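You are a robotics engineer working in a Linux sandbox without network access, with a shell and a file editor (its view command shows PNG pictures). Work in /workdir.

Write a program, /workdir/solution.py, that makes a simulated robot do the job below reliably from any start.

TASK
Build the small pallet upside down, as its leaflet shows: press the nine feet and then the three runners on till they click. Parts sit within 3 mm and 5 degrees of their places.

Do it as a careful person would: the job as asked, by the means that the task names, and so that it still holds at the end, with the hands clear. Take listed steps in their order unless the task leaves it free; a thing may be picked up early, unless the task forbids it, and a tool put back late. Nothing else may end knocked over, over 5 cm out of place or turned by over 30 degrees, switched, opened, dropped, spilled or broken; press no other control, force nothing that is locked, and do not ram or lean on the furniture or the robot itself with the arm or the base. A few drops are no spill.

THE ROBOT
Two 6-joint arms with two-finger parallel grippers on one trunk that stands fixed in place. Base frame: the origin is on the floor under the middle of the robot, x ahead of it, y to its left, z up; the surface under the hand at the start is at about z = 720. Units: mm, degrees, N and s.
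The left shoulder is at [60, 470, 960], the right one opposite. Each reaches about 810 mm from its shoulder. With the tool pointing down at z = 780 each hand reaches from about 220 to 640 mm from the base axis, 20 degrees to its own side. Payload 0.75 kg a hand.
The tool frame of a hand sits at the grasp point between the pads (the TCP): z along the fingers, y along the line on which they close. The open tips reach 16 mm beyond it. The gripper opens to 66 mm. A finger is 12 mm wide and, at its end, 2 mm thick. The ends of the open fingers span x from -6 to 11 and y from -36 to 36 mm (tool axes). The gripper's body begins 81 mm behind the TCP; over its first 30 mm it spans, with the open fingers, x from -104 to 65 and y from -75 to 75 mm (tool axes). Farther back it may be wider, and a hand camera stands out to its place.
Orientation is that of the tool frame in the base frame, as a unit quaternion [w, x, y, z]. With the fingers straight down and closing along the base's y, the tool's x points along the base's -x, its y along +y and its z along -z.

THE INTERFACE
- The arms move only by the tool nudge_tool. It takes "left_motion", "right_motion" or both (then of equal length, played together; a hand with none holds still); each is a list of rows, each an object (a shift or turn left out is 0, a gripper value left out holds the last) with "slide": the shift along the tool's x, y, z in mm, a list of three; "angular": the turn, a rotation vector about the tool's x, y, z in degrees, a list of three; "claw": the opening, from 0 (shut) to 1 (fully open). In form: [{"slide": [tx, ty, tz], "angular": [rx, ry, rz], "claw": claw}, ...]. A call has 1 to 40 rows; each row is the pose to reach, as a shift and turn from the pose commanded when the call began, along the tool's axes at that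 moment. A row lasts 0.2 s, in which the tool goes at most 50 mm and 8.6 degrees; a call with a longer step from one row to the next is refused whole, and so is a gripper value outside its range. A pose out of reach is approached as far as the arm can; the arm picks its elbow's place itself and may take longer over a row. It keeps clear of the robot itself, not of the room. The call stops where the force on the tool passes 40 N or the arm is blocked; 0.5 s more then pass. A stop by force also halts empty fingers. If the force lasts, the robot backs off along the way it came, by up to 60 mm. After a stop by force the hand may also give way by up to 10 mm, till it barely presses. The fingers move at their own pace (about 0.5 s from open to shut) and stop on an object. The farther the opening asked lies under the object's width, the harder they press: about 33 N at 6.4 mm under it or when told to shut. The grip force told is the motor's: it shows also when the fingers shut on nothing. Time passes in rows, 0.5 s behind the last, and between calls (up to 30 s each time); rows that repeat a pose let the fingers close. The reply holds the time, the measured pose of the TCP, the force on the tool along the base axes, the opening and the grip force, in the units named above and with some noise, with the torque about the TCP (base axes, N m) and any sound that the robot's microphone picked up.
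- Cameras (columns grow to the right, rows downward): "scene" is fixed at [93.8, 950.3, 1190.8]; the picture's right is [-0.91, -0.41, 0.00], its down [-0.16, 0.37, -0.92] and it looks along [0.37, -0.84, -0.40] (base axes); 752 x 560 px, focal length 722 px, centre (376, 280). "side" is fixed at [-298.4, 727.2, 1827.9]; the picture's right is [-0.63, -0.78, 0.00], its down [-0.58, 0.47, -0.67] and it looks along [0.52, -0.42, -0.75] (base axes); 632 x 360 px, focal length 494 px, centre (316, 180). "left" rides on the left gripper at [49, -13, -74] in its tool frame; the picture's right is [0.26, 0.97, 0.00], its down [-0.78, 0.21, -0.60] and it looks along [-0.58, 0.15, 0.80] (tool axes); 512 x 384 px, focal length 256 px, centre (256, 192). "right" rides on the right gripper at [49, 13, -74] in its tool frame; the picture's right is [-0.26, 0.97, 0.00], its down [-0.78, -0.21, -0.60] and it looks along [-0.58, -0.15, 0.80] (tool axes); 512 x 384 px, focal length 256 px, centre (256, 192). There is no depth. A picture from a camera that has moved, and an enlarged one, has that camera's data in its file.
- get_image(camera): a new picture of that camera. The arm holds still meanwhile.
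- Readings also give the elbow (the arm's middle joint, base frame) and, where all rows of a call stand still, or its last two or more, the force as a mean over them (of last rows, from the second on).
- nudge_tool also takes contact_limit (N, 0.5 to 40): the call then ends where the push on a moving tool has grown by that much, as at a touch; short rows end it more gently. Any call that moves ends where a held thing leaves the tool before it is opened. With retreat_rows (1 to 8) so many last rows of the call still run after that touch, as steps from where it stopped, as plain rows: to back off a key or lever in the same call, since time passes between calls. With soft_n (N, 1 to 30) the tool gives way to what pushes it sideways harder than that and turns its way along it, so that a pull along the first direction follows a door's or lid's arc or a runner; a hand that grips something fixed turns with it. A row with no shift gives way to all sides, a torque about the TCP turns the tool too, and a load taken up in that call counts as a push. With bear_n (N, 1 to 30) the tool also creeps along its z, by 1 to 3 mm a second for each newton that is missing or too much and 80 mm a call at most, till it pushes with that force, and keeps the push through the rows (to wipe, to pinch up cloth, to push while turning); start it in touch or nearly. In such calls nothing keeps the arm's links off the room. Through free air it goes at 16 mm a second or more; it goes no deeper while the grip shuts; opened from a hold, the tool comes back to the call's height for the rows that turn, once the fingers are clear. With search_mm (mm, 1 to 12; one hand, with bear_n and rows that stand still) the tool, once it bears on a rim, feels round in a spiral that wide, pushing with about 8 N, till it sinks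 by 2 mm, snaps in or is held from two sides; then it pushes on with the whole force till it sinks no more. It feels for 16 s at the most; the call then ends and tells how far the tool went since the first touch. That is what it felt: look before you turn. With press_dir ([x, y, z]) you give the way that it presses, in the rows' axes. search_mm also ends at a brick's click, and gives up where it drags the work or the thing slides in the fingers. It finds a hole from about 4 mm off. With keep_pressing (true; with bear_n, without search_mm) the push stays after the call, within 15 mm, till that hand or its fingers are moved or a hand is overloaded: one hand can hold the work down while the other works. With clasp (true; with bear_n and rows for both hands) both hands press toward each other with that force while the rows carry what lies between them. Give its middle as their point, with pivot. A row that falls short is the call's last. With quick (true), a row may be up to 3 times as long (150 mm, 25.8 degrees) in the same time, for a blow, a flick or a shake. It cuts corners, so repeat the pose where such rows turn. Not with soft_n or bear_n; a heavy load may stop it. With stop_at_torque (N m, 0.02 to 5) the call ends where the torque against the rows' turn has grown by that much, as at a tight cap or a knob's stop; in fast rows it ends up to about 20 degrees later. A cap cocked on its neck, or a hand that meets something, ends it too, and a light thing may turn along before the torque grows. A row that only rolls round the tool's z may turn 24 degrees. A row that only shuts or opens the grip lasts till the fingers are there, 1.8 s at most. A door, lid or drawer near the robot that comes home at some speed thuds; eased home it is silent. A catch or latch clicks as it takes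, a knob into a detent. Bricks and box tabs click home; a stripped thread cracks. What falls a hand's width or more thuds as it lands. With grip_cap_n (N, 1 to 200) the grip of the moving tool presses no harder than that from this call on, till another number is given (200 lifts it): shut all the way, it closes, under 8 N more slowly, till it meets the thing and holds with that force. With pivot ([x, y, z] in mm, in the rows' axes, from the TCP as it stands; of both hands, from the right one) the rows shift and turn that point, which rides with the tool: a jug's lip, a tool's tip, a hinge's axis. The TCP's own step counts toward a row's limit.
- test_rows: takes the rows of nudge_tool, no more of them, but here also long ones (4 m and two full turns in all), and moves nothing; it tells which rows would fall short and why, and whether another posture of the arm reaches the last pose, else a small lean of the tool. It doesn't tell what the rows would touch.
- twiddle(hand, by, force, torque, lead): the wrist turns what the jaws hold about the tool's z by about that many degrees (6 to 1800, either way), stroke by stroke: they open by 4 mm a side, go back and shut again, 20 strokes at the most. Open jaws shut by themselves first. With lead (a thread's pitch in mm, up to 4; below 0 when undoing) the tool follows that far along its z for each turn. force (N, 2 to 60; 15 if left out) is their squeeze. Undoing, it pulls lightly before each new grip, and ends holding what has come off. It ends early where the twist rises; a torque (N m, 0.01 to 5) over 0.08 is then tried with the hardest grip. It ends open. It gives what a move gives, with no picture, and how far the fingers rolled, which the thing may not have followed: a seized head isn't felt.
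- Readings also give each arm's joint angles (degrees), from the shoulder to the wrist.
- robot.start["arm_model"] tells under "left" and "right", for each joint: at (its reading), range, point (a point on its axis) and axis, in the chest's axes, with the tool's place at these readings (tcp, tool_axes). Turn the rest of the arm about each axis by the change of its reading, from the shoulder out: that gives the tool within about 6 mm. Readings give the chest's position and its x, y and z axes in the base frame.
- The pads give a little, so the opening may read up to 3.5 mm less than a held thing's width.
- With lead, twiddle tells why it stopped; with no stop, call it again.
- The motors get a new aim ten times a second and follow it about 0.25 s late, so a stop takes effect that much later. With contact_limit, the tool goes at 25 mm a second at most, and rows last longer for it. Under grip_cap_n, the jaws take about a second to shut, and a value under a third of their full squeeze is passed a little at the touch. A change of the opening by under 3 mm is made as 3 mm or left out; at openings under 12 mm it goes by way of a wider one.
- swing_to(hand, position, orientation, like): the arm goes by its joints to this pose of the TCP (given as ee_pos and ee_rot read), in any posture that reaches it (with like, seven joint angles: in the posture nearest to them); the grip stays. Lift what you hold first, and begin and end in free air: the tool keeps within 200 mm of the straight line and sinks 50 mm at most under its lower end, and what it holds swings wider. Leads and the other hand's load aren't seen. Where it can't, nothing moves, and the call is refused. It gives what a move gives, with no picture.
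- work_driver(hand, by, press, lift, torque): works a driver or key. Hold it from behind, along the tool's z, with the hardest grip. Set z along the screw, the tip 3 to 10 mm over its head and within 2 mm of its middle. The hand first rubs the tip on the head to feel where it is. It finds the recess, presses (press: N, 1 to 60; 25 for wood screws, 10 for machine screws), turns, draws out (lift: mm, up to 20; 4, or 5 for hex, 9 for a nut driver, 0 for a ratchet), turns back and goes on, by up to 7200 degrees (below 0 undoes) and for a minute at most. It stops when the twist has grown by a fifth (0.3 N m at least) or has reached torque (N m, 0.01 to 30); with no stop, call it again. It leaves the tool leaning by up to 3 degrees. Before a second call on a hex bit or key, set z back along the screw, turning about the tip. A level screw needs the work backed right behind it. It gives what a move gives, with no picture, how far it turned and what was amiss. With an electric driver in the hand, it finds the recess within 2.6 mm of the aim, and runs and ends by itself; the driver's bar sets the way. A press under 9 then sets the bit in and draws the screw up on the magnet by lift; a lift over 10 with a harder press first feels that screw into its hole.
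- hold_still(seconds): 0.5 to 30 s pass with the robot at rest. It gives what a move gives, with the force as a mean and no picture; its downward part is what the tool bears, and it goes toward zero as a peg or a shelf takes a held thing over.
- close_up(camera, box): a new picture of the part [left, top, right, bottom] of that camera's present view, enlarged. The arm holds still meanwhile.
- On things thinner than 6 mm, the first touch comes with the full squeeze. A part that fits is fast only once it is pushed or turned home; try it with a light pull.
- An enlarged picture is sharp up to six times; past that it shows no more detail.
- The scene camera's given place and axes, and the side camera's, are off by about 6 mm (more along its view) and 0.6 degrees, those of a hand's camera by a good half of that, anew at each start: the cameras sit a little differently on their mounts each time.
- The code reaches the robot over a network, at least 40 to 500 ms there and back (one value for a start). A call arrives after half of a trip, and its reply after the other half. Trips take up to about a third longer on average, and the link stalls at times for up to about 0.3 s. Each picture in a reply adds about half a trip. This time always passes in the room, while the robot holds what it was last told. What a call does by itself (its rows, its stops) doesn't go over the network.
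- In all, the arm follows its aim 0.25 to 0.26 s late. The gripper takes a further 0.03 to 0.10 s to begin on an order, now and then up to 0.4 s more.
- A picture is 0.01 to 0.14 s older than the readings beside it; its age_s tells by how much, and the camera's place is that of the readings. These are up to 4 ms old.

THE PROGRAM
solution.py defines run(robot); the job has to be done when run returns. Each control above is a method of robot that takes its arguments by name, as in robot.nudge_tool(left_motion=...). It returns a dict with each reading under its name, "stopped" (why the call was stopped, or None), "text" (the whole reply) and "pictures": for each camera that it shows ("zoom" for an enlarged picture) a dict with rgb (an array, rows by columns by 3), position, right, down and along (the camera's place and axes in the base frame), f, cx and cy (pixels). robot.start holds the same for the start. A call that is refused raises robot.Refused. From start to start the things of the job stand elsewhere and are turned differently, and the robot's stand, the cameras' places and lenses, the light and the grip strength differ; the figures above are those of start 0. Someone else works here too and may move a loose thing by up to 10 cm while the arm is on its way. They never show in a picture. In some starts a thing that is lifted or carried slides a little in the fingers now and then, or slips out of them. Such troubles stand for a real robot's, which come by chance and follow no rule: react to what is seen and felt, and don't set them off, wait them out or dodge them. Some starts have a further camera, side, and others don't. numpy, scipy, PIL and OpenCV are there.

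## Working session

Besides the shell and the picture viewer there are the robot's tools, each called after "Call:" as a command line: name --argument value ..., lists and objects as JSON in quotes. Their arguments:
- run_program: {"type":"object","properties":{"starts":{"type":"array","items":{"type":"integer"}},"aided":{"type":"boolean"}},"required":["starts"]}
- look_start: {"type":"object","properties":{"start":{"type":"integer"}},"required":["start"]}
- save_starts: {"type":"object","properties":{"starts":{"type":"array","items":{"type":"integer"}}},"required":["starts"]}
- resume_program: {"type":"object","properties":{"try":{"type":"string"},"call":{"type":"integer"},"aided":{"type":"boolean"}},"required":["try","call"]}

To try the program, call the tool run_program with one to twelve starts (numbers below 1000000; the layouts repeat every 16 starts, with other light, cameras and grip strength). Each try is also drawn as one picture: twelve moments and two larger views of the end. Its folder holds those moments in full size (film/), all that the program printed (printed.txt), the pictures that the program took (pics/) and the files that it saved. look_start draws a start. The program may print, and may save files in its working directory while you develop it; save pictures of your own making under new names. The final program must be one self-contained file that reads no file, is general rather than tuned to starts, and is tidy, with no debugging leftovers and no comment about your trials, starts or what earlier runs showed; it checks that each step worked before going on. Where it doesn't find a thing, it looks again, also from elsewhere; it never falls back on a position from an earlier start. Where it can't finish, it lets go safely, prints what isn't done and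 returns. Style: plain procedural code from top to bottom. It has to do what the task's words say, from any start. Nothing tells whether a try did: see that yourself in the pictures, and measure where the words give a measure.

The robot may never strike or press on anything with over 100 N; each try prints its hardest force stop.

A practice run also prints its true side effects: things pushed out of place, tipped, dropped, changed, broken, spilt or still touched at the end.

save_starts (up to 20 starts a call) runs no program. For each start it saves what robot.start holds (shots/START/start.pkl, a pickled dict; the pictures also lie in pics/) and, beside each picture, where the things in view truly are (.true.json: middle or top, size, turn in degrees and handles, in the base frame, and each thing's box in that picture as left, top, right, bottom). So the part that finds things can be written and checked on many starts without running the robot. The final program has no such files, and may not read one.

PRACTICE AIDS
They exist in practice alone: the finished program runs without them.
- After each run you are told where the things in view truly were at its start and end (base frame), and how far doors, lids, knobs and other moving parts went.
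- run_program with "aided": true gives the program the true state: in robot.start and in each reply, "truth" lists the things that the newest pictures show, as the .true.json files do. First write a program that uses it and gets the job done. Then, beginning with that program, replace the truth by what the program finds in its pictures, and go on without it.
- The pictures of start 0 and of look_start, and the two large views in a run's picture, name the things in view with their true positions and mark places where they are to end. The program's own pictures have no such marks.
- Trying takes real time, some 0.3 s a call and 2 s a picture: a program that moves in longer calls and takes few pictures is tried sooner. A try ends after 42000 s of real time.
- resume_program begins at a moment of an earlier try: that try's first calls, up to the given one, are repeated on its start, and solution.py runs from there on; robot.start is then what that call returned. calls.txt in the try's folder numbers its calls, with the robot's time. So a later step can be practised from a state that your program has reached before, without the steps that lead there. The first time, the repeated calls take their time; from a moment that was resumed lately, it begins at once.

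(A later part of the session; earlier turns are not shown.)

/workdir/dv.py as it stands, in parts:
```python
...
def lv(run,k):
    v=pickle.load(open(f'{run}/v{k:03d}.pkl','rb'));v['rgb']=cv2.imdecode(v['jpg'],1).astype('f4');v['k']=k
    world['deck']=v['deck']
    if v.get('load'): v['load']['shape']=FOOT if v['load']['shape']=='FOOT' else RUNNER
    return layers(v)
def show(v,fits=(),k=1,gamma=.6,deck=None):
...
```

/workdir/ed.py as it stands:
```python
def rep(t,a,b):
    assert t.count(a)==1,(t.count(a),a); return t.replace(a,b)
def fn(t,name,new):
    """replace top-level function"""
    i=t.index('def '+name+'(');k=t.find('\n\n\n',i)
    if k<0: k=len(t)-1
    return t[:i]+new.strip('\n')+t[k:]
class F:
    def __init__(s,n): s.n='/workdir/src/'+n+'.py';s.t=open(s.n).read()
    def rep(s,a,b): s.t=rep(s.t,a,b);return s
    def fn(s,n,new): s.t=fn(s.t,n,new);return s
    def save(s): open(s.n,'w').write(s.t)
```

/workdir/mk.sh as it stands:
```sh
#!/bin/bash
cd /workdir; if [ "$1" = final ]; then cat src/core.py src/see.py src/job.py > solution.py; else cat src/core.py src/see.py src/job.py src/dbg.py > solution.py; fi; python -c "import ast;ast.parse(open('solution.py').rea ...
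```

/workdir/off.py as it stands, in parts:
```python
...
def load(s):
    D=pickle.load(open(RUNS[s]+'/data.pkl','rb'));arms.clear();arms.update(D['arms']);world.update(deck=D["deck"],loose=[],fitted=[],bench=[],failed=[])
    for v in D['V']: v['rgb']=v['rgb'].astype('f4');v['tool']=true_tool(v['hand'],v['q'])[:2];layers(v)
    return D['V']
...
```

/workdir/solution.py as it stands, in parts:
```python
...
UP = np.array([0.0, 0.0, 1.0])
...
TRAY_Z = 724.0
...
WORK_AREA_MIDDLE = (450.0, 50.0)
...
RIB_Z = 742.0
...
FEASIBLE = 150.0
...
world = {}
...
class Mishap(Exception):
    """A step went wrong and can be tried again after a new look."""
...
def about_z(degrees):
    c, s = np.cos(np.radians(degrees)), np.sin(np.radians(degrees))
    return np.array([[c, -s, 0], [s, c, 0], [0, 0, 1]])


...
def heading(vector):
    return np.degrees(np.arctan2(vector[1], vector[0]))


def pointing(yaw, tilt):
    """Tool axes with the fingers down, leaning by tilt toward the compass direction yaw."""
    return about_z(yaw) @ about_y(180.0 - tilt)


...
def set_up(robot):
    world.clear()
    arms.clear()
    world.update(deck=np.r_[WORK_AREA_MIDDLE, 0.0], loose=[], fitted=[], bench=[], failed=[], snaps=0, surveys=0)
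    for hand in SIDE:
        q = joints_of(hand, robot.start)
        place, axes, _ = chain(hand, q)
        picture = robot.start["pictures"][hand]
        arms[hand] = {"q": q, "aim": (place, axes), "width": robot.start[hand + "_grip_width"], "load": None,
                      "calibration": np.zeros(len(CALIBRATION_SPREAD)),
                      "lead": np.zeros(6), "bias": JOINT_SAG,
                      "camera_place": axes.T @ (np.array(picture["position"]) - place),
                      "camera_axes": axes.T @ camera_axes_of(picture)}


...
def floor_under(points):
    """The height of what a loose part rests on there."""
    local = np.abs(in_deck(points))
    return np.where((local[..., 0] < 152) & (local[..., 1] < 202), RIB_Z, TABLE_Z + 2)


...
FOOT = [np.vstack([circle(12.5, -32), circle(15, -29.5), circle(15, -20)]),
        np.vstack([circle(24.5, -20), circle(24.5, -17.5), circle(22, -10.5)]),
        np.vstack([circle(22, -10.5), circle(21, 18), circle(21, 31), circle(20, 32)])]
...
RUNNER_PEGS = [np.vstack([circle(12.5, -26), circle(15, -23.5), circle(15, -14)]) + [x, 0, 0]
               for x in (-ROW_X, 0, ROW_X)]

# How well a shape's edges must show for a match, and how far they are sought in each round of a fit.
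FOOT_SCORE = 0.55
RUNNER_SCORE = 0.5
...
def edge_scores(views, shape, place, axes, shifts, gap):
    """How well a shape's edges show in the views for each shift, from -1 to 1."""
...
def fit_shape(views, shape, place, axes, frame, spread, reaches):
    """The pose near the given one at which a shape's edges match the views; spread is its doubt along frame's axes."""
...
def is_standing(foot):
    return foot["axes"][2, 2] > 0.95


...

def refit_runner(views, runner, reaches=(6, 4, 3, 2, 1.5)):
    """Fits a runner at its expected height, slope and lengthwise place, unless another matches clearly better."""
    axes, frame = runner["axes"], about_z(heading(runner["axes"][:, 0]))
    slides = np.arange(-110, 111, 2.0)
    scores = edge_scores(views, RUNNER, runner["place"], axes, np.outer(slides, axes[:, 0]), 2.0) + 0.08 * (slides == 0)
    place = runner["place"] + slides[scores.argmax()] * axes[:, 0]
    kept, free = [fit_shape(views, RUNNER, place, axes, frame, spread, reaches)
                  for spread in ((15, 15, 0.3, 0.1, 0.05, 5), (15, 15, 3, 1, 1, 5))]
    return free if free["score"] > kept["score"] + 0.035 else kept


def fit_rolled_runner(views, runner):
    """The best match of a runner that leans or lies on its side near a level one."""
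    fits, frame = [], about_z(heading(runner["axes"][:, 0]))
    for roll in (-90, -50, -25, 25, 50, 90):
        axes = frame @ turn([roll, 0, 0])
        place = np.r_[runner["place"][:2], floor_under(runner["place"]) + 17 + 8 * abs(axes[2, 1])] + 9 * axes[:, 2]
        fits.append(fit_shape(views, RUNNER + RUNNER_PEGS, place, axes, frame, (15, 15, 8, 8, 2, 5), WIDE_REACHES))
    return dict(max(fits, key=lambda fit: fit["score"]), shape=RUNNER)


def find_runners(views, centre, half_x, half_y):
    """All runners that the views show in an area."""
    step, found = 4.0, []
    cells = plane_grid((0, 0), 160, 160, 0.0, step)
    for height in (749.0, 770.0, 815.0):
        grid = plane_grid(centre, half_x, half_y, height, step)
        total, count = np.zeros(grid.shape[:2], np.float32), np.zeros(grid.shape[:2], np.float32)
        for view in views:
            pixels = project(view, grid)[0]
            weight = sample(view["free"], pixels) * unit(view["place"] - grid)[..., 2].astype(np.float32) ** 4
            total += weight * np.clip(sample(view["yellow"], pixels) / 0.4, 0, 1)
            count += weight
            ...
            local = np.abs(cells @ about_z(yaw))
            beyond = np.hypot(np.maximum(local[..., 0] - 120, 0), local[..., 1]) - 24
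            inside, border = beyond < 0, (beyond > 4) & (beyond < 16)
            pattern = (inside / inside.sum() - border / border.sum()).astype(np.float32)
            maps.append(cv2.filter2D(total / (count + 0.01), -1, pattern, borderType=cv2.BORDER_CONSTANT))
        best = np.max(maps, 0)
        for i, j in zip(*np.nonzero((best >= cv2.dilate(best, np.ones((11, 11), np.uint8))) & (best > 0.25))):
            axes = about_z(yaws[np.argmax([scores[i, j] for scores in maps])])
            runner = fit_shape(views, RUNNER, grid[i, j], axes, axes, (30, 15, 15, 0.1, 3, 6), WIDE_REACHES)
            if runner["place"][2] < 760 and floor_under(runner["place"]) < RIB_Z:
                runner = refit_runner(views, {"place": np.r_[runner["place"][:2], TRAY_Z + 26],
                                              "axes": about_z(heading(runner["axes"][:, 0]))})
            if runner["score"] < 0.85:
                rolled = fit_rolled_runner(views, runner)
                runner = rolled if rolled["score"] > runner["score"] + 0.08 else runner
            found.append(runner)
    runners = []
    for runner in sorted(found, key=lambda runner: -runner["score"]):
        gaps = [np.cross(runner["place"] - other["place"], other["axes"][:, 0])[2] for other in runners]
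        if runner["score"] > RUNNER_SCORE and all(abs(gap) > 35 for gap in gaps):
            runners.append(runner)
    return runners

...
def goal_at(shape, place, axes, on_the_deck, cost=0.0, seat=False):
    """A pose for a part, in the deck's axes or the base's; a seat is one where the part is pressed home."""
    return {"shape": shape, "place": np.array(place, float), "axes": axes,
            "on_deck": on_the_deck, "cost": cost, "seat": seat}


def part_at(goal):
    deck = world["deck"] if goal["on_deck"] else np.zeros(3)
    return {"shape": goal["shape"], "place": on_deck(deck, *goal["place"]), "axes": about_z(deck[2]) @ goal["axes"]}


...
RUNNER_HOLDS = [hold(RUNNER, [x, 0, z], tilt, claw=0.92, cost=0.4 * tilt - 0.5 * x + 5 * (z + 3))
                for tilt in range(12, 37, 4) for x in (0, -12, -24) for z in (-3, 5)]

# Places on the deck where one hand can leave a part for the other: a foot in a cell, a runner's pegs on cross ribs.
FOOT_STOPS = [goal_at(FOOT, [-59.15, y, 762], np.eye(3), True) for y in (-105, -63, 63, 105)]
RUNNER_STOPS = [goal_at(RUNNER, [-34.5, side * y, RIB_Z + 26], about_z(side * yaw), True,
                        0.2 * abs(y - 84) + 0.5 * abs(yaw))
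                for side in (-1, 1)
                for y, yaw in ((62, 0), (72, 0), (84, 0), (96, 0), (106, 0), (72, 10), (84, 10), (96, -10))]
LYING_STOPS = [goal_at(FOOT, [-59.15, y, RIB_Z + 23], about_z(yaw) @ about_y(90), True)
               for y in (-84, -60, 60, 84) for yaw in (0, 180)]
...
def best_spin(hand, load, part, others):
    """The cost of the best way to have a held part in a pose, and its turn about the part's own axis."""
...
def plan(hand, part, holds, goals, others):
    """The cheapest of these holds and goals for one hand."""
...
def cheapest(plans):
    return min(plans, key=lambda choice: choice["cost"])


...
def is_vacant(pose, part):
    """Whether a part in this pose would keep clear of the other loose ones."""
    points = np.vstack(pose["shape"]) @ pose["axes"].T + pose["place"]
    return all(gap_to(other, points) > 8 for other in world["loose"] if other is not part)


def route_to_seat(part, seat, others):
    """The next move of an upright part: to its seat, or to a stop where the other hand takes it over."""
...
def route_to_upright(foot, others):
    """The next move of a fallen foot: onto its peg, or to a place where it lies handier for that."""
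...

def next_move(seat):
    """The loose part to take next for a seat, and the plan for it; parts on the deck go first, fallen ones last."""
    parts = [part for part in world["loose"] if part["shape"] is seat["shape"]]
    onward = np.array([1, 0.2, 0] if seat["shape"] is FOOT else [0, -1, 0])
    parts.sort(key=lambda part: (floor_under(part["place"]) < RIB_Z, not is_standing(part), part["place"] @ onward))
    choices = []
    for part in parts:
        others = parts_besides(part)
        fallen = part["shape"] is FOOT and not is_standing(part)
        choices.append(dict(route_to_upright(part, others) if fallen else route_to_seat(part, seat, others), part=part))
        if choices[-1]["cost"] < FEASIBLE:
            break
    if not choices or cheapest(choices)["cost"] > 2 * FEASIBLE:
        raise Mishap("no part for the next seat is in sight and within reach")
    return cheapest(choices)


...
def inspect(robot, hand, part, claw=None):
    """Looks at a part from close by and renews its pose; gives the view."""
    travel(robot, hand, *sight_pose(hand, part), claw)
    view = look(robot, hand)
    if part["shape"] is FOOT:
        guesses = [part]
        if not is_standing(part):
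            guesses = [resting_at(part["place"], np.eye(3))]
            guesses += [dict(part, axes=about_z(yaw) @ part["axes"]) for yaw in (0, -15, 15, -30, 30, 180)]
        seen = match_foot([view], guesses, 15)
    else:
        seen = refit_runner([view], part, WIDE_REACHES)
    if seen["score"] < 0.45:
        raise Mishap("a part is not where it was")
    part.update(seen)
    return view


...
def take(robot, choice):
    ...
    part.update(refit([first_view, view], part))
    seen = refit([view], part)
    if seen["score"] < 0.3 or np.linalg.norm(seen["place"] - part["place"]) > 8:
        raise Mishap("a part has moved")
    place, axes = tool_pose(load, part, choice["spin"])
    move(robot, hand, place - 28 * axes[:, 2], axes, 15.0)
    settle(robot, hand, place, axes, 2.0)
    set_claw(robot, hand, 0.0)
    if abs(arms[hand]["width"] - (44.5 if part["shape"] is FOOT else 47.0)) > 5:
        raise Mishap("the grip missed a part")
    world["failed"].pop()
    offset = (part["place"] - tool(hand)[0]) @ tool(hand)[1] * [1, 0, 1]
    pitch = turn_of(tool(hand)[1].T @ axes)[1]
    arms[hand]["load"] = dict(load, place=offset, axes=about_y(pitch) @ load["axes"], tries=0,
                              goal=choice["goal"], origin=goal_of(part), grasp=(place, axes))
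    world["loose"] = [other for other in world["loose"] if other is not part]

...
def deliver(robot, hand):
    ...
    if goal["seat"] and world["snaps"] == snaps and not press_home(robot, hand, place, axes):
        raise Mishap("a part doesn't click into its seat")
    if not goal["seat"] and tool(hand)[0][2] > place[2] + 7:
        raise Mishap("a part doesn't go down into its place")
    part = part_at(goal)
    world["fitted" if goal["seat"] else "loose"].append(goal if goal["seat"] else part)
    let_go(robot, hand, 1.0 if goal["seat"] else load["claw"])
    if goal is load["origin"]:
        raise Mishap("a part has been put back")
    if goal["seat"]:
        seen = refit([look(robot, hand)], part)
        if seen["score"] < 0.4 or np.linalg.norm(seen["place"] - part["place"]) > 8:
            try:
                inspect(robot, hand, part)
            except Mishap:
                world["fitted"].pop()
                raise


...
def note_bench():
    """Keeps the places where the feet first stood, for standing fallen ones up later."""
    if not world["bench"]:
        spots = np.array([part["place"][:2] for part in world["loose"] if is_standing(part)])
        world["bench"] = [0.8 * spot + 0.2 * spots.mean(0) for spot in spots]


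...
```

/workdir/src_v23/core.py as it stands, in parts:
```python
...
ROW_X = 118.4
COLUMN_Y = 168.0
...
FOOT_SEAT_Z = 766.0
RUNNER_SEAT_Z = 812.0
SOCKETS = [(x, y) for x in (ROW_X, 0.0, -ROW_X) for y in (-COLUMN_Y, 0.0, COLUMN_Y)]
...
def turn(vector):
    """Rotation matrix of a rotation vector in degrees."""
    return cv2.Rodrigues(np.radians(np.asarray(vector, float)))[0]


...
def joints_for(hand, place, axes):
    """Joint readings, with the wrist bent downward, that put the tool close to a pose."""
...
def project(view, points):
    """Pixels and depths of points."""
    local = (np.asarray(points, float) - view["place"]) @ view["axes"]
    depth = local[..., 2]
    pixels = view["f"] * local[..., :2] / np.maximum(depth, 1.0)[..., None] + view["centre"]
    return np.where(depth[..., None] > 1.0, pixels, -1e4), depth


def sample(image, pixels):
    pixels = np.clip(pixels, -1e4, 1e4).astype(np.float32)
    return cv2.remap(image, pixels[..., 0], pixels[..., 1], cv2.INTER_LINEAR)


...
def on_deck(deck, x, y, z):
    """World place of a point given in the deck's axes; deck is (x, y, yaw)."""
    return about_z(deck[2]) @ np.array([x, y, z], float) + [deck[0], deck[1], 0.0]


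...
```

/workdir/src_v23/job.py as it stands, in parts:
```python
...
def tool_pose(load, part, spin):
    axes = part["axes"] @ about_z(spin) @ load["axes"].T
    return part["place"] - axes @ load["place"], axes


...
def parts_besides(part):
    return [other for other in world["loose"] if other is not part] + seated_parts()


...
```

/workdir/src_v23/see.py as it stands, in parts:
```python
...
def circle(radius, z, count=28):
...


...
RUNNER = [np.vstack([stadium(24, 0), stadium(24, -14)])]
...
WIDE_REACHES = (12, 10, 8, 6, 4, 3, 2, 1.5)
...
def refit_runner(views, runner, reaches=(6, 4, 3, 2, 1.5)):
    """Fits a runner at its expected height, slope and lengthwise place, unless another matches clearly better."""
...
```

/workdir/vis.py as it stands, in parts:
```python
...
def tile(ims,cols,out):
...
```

View /workdir/v/a.png

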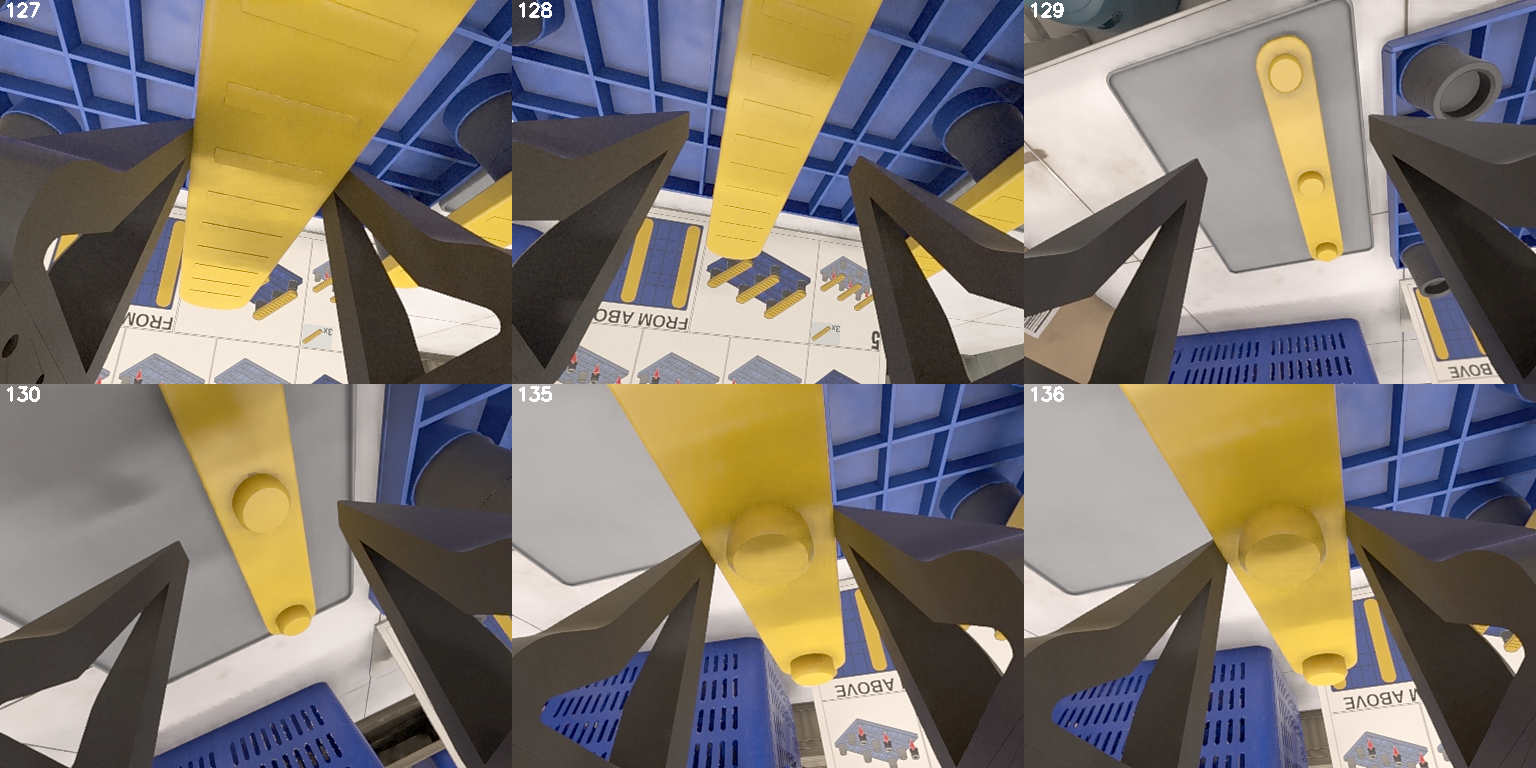

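```bash
cd /workdir && cat src/scen2.py && cat t9.py && cat > t29.py <<'E'
from dv import *
import re
def contrasts(view,r):
    up=r['axes'][2,2]>0
    place,axes=(r['place']-14*r['axes'][:,2],r['axes']@turn([180,0,0])) if up else (r['place'],r['axes'])
    out=[]
    for x in (-ROW_X,0,ROW_X):
        rings=np.array([circle(8,-26),circle(15,-20)])+[x,0,0]
        px=project(view,rings@axes.T+place)[0]
        if sample(view['free'],px).min()>0.99 and sample(view['yellow'],px).min()>0.2:
            top,fl=sample(view['dark'],px)
            out.append(np.percentile(fl,75)-np.median(top))
    return np.array(out)
if __name__=='__main__':
  res=[]
  for run in sorted(glob.glob('runs/0[23]*')):
    if not glob.glob(run+'/v*.pkl'): continue
    for l in open(run+'/log.txt'):
        m=re.match(r'\s+inspect (\d+) ',l)
        if not m: continue
        v=lv(run,int(m.group(1)))
        ls=[dict(p,shape=RUNNER) for p in v['loose'] if p['shape']=='RUNNER']
        for p in ls:
            p=refit_runner([v],p,WIDE_REACHES)
            if p['score']<0.5: continue
            c=contrasts(v,p)
            if len(c): res.append((np.median(c),run[5:],m.group(1),p['place'].round(0),round(p['score'],2),c))
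  res.sort(key=lambda r:-r[0])
  print(len(res))
  for r in res[:16]: print(f'{r[0]:.3f}',*r[1:])
E
python t29.py
```

```text
SC={'deck':0,'tray':0}
_su=set_up
def set_up(robot):
    global RNG
    st=dict(robot.hold_still(seconds=1));st['pictures']={h:robot.get_image(camera=h)['pictures'][h] for h in SIDE};st['truth']=robot.get_image(camera='scene')['truth'];robot.start=st
    _su(robot);RNG=np.random.default_rng(SEED)
    world['fitted']=[goal_at(FOOT,[x,y,FOOT_SEAT_Z],np.eye(3),True,seat=True) for x,y in SOCKETS];world['bench']=[np.zeros(2)]
    for h in SIDE: park(robot,h)
_fs=fill_seat
def fill_seat(robot,seat,n):
    if seat['shape'] is RUNNER: _fs(robot,seat,n)
_take2=take
def take(robot,c):
    _take2(robot,c);hand=c['hand'];ld=arms[hand]['load'];p,R=tool(hand)
    kind='deck' if floor_under(p)>=RIB_Z else 'tray'
    if SC[kind]<(2 if kind=='deck' else 1):
        SC[kind]+=1;d=np.r_[RNG.uniform(-18,18),RNG.uniform(-8,8),RNG.uniform(25,60)]
        roll=RNG.choice([-1,1])*RNG.uniform(35,55) if kind=='tray' else 0
        if kind=='tray': d[2]=30;d[1]=15
        L('SCENARIO drop',kind,d,roll)
        move(robot,hand,p+[0,0,d[2]+20],R);move(robot,hand,p+d+[0,0,20],turn([roll,0,0])@R);move(robot,hand,p+d,turn([roll,0,0])@R)
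        set_claw(robot,hand,1.0);arms[hand]['load']=None;move(robot,hand,p+d+[0,0,70],turn([roll,0,0])@R)
        raise Mishap('scenario drop')
def calibrate(robot,hand,k):
    c=np.array(CAL[hand]);a=arms[hand];c[6:9]+=np.array(CAM[hand][0])-a['camera_place'];c[9:12]=turn_of(turn(c[9:12])@np.array(CAM[hand][1])@a['camera_axes'].T);a['calibration']=c;L(c);world['deck']=np.array(DECK)
    dk=[t for t in robot.start['truth'] if t['name']=='pallet deck'][0];DBG['td']=(np.array(dk['centre'][:2]+[wrap(dk['yaw']+90,180)]),world['deck'].copy())
exec(open('off.py').read())
np.set_printoptions(precision=0)
LY=pickle.load(open('found.pkl','rb'))
for s in map(int,sys.argv[1:]):
    V=load(s);d=world['deck'];print('LAYOUT',s,d)
    world['loose']=[dict(f,shape=FOOT) for f in LY[s] if f['score']>.56];note_bench()
    seats = [goal_at(FOOT, [x, y, FOOT_SEAT_Z], np.eye(3), True, seat=True) for x, y in SOCKETS]
    seats += [goal_at(RUNNER, [0, y, RUNNER_SEAT_Z], np.eye(3), True, seat=True) for y in (COLUMN_Y, 0, -COLUMN_Y)]
    for n,seat in enumerate(seats):
        if n==9: world['loose']=find_runners(V[9:11],d[:2]+[0,-350],260,220)
        for k in range(6):
            t=time.time();c=next_move(seat);h=c['hand'];g=c['goal'];o=parts_besides(c['part'])
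            p,R=tool_pose(c['load'],c['part'],c['spin']);c2,sp=best_spin(h,c['load'],part_at(g),o);p2,R2=tool_pose(c['load'],part_at(g),sp)
            print(n,h[0],c['part']['place'],'->',g['place'],f"cost {c['cost']:.0f} ang {np.degrees(np.arccos(-c['load']['axes'][2,2])):.0f}",c['load']['place'],f"slope {np.degrees(np.arcsin(R[2,1])):.0f}",joints_for(h,p,R)[3:],int(reach_of(h,p,R)),'|',joints_for(h,p2,R2)[3:],int(reach_of(h,p2,R2)),f'{c2:.0f} {time.time()-t:.1f}s')
            world['loose']=[x for x in world['loose'] if x is not c['part']]
            if g['seat']: world['fitted'].append(g);break
            world['loose'].append(part_at(g))
324
0.634 037_start222 133 [ 381. -223.  740.] 0.91 [0.35 0.63 0.64]
0.608 037_start222 157 [ 383. -219.  737.] 0.9 [0.36 0.61 0.67]
0.575 037_start222 143 [ 381. -220.  740.] 0.89 [0.26 0.58 0.64]
0.564 037_start222 153 [ 382. -219.  742.] 0.91 [0.37 0.56 0.64]
0.230 037_start222 129 [ 381. -225.  741.] 0.9 [0.23 0.18 0.32]
0.049 025_start107 44 [ 503. -242.  752.] 0.59 [0.05]
0.033 021_start122 161 [497.  50. 766.] 0.88 [0.06 0.03 0.03]
0.023 024_start107 6 [ 502. -285.  750.] 0.9 [0.02 0.02 0.03]
0.023 021_start123 221 [ 520. -451.  749.] 0.88 [0.03 0.01 0.02]
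0.022 037_start220 124 [ 466. -458.  744.] 0.9 [0.03 0.01 0.02]
0.022 029_start107 33 [ 502. -272.  755.] 0.9 [0.01 0.02 0.02]
0.021 020_start105 92 [ 472. -305.  744.] 0.9 [0.02 0.01 0.02]
0.021 037_start229 101 [ 437. -350.  750.] 0.83 [0.   0.04]
0.020 021_start123 191 [ 519. -464.  749.] 0.89 [0.01 0.03]
0.019 037_start227 84 [ 425. -321.  750.] 0.88 [0.02 0.02 0.01]
0.019 029_start107 2 [ 517. -464.  750.] 0.84 [0.01 0.03]
```

```bash
cd /workdir && python - <<'E'
from ed import *
F('see').rep('''               for x in (-ROW_X, 0, ROW_X)]

# How well''','''               for x in (-ROW_X, 0, ROW_X)]
PEGS_UP = np.diag([1.0, -1.0, -1.0])

# How well''').fn('refit_runner','''
def refit_runner(views, runner, reaches=(6, 4, 3, 2, 1.5)):
    """Fits a runner at its expected height, slope and lengthwise place, unless another matches clearly better."""
    axes, frame = runner["axes"], about_z(heading(runner["axes"][:, 0]))
    shape, slides = RUNNER if axes[2, 2] > 0 else RUNNER + RUNNER_PEGS, np.arange(-110, 111, 2.0)
    scores = edge_scores(views, shape, runner["place"], axes, np.outer(slides, axes[:, 0]), 2.0) + 0.08 * (slides == 0)
    place = runner["place"] + slides[scores.argmax()] * axes[:, 0]
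    kept, free = [fit_shape(views, shape, place, axes, frame, spread, reaches)
                  for spread in ((15, 15, 0.3, 0.1, 0.05, 5), (15, 15, 3, 1, 1, 5))]
    return dict(free if free["score"] > kept["score"] + 0.035 else kept, shape=RUNNER)


def way_up(views, runner):
    """A runner that lies about level, with its pegs up if they show as bright tops within darker flanks, else down."""
    other = dict(runner, place=runner["place"] - 14 * runner["axes"][:, 2], axes=runner["axes"] @ PEGS_UP)
    down, up = (runner, other) if runner["axes"][2, 2] > 0 else (other, runner)
    rings, contrasts = np.array([circle(8, -26), circle(15, -20)]), []
    for view in views:
        for x in (-ROW_X, 0, ROW_X):
            pixels = project(view, (rings + [x, 0, 0]) @ up["axes"].T + up["place"])[0]
            if sample(view["free"], pixels).min() > 0.99 and sample(view["yellow"], pixels).min() > 0.2:
                top, flank = sample(view["dark"], pixels)
                contrasts.append(np.percentile(flank, 75) - np.median(top))
    if abs(runner["axes"][2, 2]) < 0.8 or len(contrasts) < 2:
        return runner
    return up if np.median(contrasts) > 0.1 else down


def on_tray(spot, axes):
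    """A runner in an attitude on its tray."""
    return {"place": np.r_[spot[:2], TRAY_Z - (np.vstack(RUNNER + RUNNER_PEGS) @ axes[2]).min()], "axes": axes}
''').rep('''            runner = fit_shape(views, RUNNER, grid[i, j], axes, axes, (30, 15, 15, 0.1, 3, 6), WIDE_REACHES)
            if runner["place"][2] < 760 and floor_under(runner["place"]) < RIB_Z:
                runner = refit_runner(views, {"place": np.r_[runner["place"][:2], TRAY_Z + 26],
                                              "axes": about_z(heading(runner["axes"][:, 0]))})
''','''            runner = fit_shape(views, RUNNER, grid[i, j], axes, axes, (30, 15, 15, 0.1, 3, 6), WIDE_REACHES)
            runner = way_up(views, runner)
            if runner["place"][2] < 760 and floor_under(runner["place"]) < RIB_Z:
                level = about_z(heading(runner["axes"][:, 0])) @ (np.eye(3) if runner["axes"][2, 2] > 0 else PEGS_UP)
                runner = refit_runner(views, on_tray(runner["place"], level))
''').rep('''runner = rolled if rolled["score"]''','''runner = way_up(views, rolled) if rolled["score"]''').save()

F('core').rep('''    world.update(deck=np.r_[WORK_AREA_MIDDLE, 0.0], loose=[], fitted=[], bench=[], failed=[], snaps=0, surveys=0)
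''','''    world.update(deck=np.r_[WORK_AREA_MIDDLE, 0.0], snaps=0, surveys=0)
    world.update(loose=[], fitted=[], bench=[], rack=[], failed=[])
''').save()

F('job').fn('hold','''
def hold(shape, point, tilt, roll=0.0, back=0.0, claw=1.0, cost=0.0, side=np.eye(3)):
    """A way to hold a part at one of its points, from a side, given as the part's pose in the tool's axes."""
    axes = (side @ pointing(0.0, tilt) @ about_z(roll)).T
    width = 44.5 if shape is FOOT else 47.0 if abs(axes[1, 1]) > 0.5 else 29.0
    return {"shape": shape, "place": back * UP - axes @ point, "axes": axes, "claw": claw, "width": width, "cost": cost}
''').rep('''for x in (0, -12, -24) for z in (-3, 5)]
''','''for x in (0, -12, -24) for z in (-3, 5)]
PEGS_UP_HOLDS = [hold(RUNNER, [0, 0, -19], tilt, claw=0.92, cost=0.4 * tilt, side=PEGS_UP) for tilt in range(12, 37, 4)]
PEG_HOLDS = [hold(RUNNER, [0, 0, -22], 48, roll, 7.5, 0.8, side=PEGS_UP @ about_z(90)) for roll in (0, 180)]
''').rep('''LYING_STOPS =''','''PEGS_UP_STOPS = [dict(stop, place=stop["place"] - 26 * UP, axes=stop["axes"] @ PEGS_UP) for stop in RUNNER_STOPS]
LYING_STOPS =''').rep('''def next_move(seat):''','''def rack_goals(runner, rolls):
    """Vacant poses for a runner, rolled about its length, on the places of its tray."""
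    goals = []
    for spot, yaw in world["rack"]:
        off_middle = np.linalg.norm(spot - np.mean([other for other, _ in world["rack"]], 0))
        for swing, roll in [(swing, roll) for swing in (0, -20, 20) for roll in rolls]:
            pose = on_tray(spot, about_z(yaw + swing) @ turn([roll, 0, 0]))
            goals.append(goal_at(RUNNER, pose["place"], pose["axes"], False, 0.2 * (off_middle + abs(swing))))
    return [goal for goal in goals if is_vacant(part_at(goal), runner)]


def route_to_side(runner, others):
    """The next move of a runner with its pegs up: onto its side by a peg, or to a place with more room for that."""
    rolling = plan("right", runner, PEG_HOLDS, rack_goals(runner, (-82, 82)), others)
    goals = rack_goals(runner, [180])
    for goal in goals:
        goal["cost"] += 10 + min(best_spin("right", load, part_at(goal), others)[0] for load in PEG_HOLDS)
    best = cheapest([rolling, plan("right", runner, PEGS_UP_HOLDS, goals, others)])
    if best["cost"] < FEASIBLE or floor_under(runner["place"]) < RIB_Z:
        return best
    goals = [dict(stop, cost=plan("right", part_at(stop), PEGS_UP_HOLDS, [stop], others)["cost"])
             for stop in PEGS_UP_STOPS if is_vacant(part_at(stop), runner)]
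    return cheapest([best, plan("left", runner, PEGS_UP_HOLDS, goals, others)])


def next_move(seat):''').rep('''        fallen = part["shape"] is FOOT and not is_standing(part)
        choices.append(dict(route_to_upright(part, others) if fallen else route_to_seat(part, seat, others), part=part))
''','''        if part["shape"] is FOOT and not is_standing(part):
            choices.append(dict(route_to_upright(part, others), part=part))
        elif part["axes"][2, 2] < 0:
            choices.append(dict(route_to_side(part, others), part=part))
        else:
            choices.append(dict(route_to_seat(part, seat, others), part=part))
''').rep('''        seen = refit_runner([view], part, WIDE_REACHES)
''','''        seen = way_up([view], refit_runner([view], part, WIDE_REACHES))
''').rep('''(44.5 if part["shape"] is FOOT else 47.0)) > 5''','''load["width"]) > 5''').rep('''        raise Mishap("a part has been put back")
''','''        raise Mishap("a part has been put back")
    if part["shape"] is RUNNER and abs(part["axes"][2, 1]) > 0.6:
        raise Mishap("a runner had to be rolled onto its side")
''').fn('note_bench','''
def note_trays():
    """Keeps the places where the parts first lay, for righting fallen ones later."""
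    upright = [part for part in world["loose"] if is_standing(part)]
    if not world["bench"]:
        spots = np.array([part["place"][:2] for part in upright if part["shape"] is FOOT])
        world["bench"] = [0.8 * spot + 0.2 * spots.mean(0) for spot in spots]
    if not world["rack"]:
        world["rack"] = [(part["place"][:2], heading(part["axes"][:, 0])) for part in upright
                         if part["shape"] is RUNNER]
''').rep("                    note_bench()","                    note_trays()").save()
E
sed -i 's/note_bench/note_trays/; s/bench=\[\],/bench=[],rack=[],/' t9.py off.py
./mk.sh final; awk 'length>120{print FILENAME": "FNR}' solution.py
cat > t30.py <<'E'
from dv import *
import re
D=lambda p:f"{p['place'].round(0)} t{np.degrees(np.arccos(np.clip(p['axes'][2,2],-1,1))):.0f} {p['score']:.2f}"
for run in sys.argv[1:]:
  for run in sorted(glob.glob('runs/'+run+'*')):
    if not glob.glob(run+'/v*.pkl'): continue
    for l in open(run+'/log.txt'):
        m=re.match(r'survey views (\d+) (\d+) expected (\d+) (.*)',l)
        if not m: continue
        a,b,n=map(int,m.groups()[:3])
        V=[lv(run,k) for k in range(a,b)]
        if V[0]['hand']!='right': continue
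        low,high=(120,620) if b-a==2 else (-260,620)
        ft=find_runners(V,world['deck'][:2]+[40,-(low+high)/2],300,(high-low)/2)
        print(run[5:],a,b,'exp',n,[D(p) for p in ft if not(is_standing(p) and p['score']>.8)],flush=True)
E
python t30.py 037_start222 037_start228 02 031
```

```text
037_start222 101 103 exp 3 []
037_start222 105 111 exp 3 ['[ 382. -222.  728.] t164 0.63']
037_start222 131 133 exp 1 ['[ 381. -223.  724.] t180 0.94']
037_start222 141 143 exp 1 []
037_start222 151 153 exp 1 ['[ 383. -219.  724.] t180 0.94']
037_start222 155 157 exp 1 ['[ 385. -219.  724.] t180 0.92']
037_start228 109 111 exp 3 []
037_start228 122 124 exp 2 []
020_start103 93 95 exp 3 []
020_start104 96 98 exp 3 []
020_start105 81 83 exp 3 []
020_start106 93 95 exp 3 []
020_start107 93 95 exp 3 []
020_start108 134 136 exp 3 []
020_start109 73 75 exp 3 []
020_start110 97 99 exp 3 []
021_start122 147 149 exp 3 []
021_start122 155 161 exp 3 []
021_start123 144 146 exp 3 []
021_start123 152 162 exp 3 ['[458.  46. 766.] t29 0.96', '[ 519. -464.  749.] t5 0.73']
021_start123 164 175 exp 3 ['[451.  63. 767.] t89 0.87']
021_start123 181 191 exp 3 ['[449.  57. 766.] t92 0.78']
021_start123 193 203 exp 3 ['[ 518. -378.  749.] t87 0.84', '[449.  58. 766.] t91 0.83', '[ 519. -464.  749.] t4 0.77']
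021_start123 211 221 exp 3 ['[437.  59. 743.] t180 0.87', '[ 518. -380.  749.] t88 0.84', '[ 519. -452.  750.] t6 0.74']
021_start124 139 141 exp 3 []
021_start124 147 157 exp 3 ['[483.  51. 767.] t25 0.95']
021_start124 165 175 exp 3 ['[482.  52. 767.] t27 0.94']
021_start124 179 185 exp 3 ['[494. 161. 823.] t85 0.92']
021_start124 186 196 exp 3 ['[494. 161. 822.] t88 0.88']
024_start107 0 2 exp 3 []
024_start107 4 6 exp 3 []
024_start107 12 18 exp 3 []
024_start107 20 26 exp 3 []
025_start107 0 2 exp 3 []
025_start107 4 6 exp 3 ['[ 506. -249.  750.] t47 0.93']
025_start107 6 8 exp 3 ['[ 505. -257.  752.] t22 0.91']
025_start107 14 20 exp 3 []
025_start107 22 28 exp 3 ['[ 505. -257.  751.] t24 0.87']
025_start107 47 49 exp 1 ['[ 506. -242.  746.] t49 0.93']
025_start107 49 51 exp 1 ['[ 507. -249.  749.] t29 0.92']
025_start107 51 53 exp 1 []
025_start107 55 57 exp 1 ['[ 507. -250.  748.] t25 0.91']
025_start107 57 59 exp 1 ['[ 507. -249.  749.] t31 0.92']
025_start107 59 61 exp 1 ['[ 506. -250.  747.] t25 0.93']
025_start107 61 63 exp 1 ['[ 508. -249.  743.] t28 0.94']
025_start107 63 65 exp 1 ['[ 507. -249.  749.] t31 0.92']
029_start107 0 2 exp 3 []
029_start107 4 6 exp 3 ['[ 504. -234.  744.] t82 0.81']
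029_start107 6 8 exp 3 []
029_start107 14 20 exp 3 []
029_start107 22 28 exp 3 ['[448.  47. 765.] t25 0.91']
031_start201 151 153 exp 3 []
031_start201 155 157 exp 3 []
031_start201 161 163 exp 3 []
031_start201 169 171 exp 3 []
031_start201 175 181 exp 3 []
031_start204 243 245 exp 3 []
031_start204 247 249 exp 3 []
031_start204 253 255 exp 3 []
031_start204 261 267 exp 3 []
031_start204 271 277 exp 3 []
031_start204 289 291 exp 1 []
```

```bash
cd /workdir && cat > t31.py <<'E'
exec(open('off.py').read())
np.set_printoptions(precision=0)
rng=np.random.default_rng(1)
for s in map(int,sys.argv[1:]):
    V=load(s);d=world['deck'];print('LAYOUT',s,d)
    world['loose']=find_runners(V[9:11],d[:2]+[0,-350],260,220);world['bench']=[0];note_trays()
    world['fitted']=[goal_at(FOOT, [x, y, FOOT_SEAT_Z], np.eye(3), True, seat=True) for x, y in SOCKETS]
    world['fitted']+=[goal_at(RUNNER, [0, y, RUNNER_SEAT_Z], np.eye(3), True, seat=True) for y in (COLUMN_Y, 0)]
    seat=goal_at(RUNNER, [0, -COLUMN_Y, RUNNER_SEAT_Z], np.eye(3), True, seat=True)
    sp=sorted(world['rack'],key=lambda r:-r[0][1])
    cases=[dict(on_tray(sp[0][0]+[0,25],about_z(sp[0][1]+5)@PEGS_UP)),dict(on_tray(sp[2][0]+[-20,-10],about_z(sp[2][1]-15)@PEGS_UP)),
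      dict(place=on_deck(d,-20,-84,742),axes=about_z(d[2])@PEGS_UP),dict(place=on_deck(d,-20,84,742),axes=about_z(d[2])@PEGS_UP)]
    for case in cases:
        world['loose']=[dict(case,shape=RUNNER)];out=[]
        for k in range(4):
            try: c=next_move(seat)
            except Mishap: out.append('NONE');break
            h=c['hand'];g=c['goal'];o=parts_besides(c['part'])
            p,R=tool_pose(c['load'],c['part'],c['spin']);c2,s2=best_spin(h,c['load'],part_at(g),o);p2,R2=tool_pose(c['load'],part_at(g),s2)
            out.append(f"{h[0]} w{c['load']['width']:.0f} c{c['cost']:.0f}/{c2:.0f}"+(f" {joints_for(h,p,R)} {joints_for(h,p2,R2)}" if c['load']['width']<40 else ''))
            world['loose']=[part_at(g)]
            if c['load']['width']<40: break
        print('  ',' > '.join(out))
E
python t31.py 0 1 2 3 6 9 10 11 14
```

```text
LAYOUT 0 [400.  80.  -0.]
   r w29 c31/10 [  20.   45.  101.   71.   48. -135.] [  2.  42. 110.  67.  54.  34.]
   r w29 c28/21 [ 32.  51.  86. -33.  81. -29.] [   2.   42.  110.   67.   54. -146.]
   r w29 c138/21 [45. 45. 94. 85. 31. 59.] [   2.   42.  110.   67.   54. -146.]
   l w47 c286/35 > r w47 c78/17 > r w29 c28/10 [ 42.  57.  73. -36.  86. 144.] [  2.  42. 110.  67.  54.  34.]
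LAYOUT 1 [448.  72.  -3.]
   r w29 c32/11 [  21.   43.  104.   77.   46. -136.] [  2.  40. 114.  74.  52.  32.]
   r w29 c28/22 [ 33.  50.  88. -29.  81. -26.] [   2.   40.  114.   74.   52. -148.]
   r w29 c139/22 [40. 48. 87. 79. 33. 67.] [   2.   40.  114.   74.   52. -148.]
   l w47 c297/49 > r w47 c78/18 > r w29 c31/11 [ 43.  56.  73. -32.  87. 147.] [  2.  40. 114.  74.  52.  32.]Traceback (most recent call last):
  File "/workdir/t31.py", line 5, in <module>
    V=load(s);d=world['deck'];print('LAYOUT',s,d)
  File "<string>", line 7, in load
KeyError: 2
```

```bash
cd /workdir && ls -d runs/01[01]_start* | tr '\n' ' '; cat > t32.py <<'E'
from t29 import *
ims=[]
for run,ks,c in (('runs/037_start222',(141,142),370),('runs/037_start222',(131,132),370),('runs/021_start123',range(211,221),180)):
    V=[lv(run,k) for k in ks]
    ft=find_runners(V,world['deck'][:2]+[40,-c],300,620-c)
    for p in ft:
        print(run,p['place'],p['axes'][2,2].round(2),[contrasts(v,p) for v in V])
    ims+=[show(v,ft) for v in (V if len(V)==2 else V[2:4]+V[6:9])]
tile(ims,3,'v/a.png')
E
python t32.py
```

```text
runs/010_start1 runs/010_start12 runs/011_start0 runs/011_start10 runs/011_start11 runs/011_start14 runs/011_start15 runs/011_start4 runs/011_start5 runs/011_start6 runs/011_start7 runs/011_start9 runs/037_start222 [ 382.53 -220.61  740.28] 1.0 [array([0.41, 0.45, 0.56], dtype=float32), array([0.43, 0.54], dtype=float32)]
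runs/037_start222 [ 381.2  -222.58  724.18] -1.0 [array([0.31, 0.45], dtype=float32), array([0.36, 0.44, 0.53], dtype=float32)]
runs/021_start123 [437.09  58.86 743.06] -1.0 [array([], dtype=float64), array([], dtype=float64), array([0.64, 0.49], dtype=float32), array([], dtype=float64), array([0.65, 0.49], dtype=float32), array([0.62, 0.58], dtype=float32), array([0.39], dtype=float32), array([0.47, 0.39, 0.48], dtype=float32), array([0.57, 0.5 ], dtype=float32), array([0.56, 0.57], dtype=float32)]
runs/021_start123 [ 518.27 -380.1   749.21] 0.03 [array([], dtype=float64), array([], dtype=float64), array([0.46, 0.42], dtype=float32), array([0.39], dtype=float32), array([], dtype=float64), array([], dtype=float64), array([0.24], dtype=float32), array([], dtype=float64), array([0.21, 0.08], dtype=float32), array([0.2 , 0.02, 0.07], dtype=float32)]
runs/021_start123 [ 518.68 -452.41  749.65] 1.0 [array([0.01], dtype=float32), array([0.08, 0.02, 0.  ], dtype=float32), array([], dtype=float64), array([], dtype=float64), array([], dtype=float64), array([], dtype=float64), array([], dtype=float64), array([], dtype=float64), array([], dtype=float64), array([], dtype=float64)]
```

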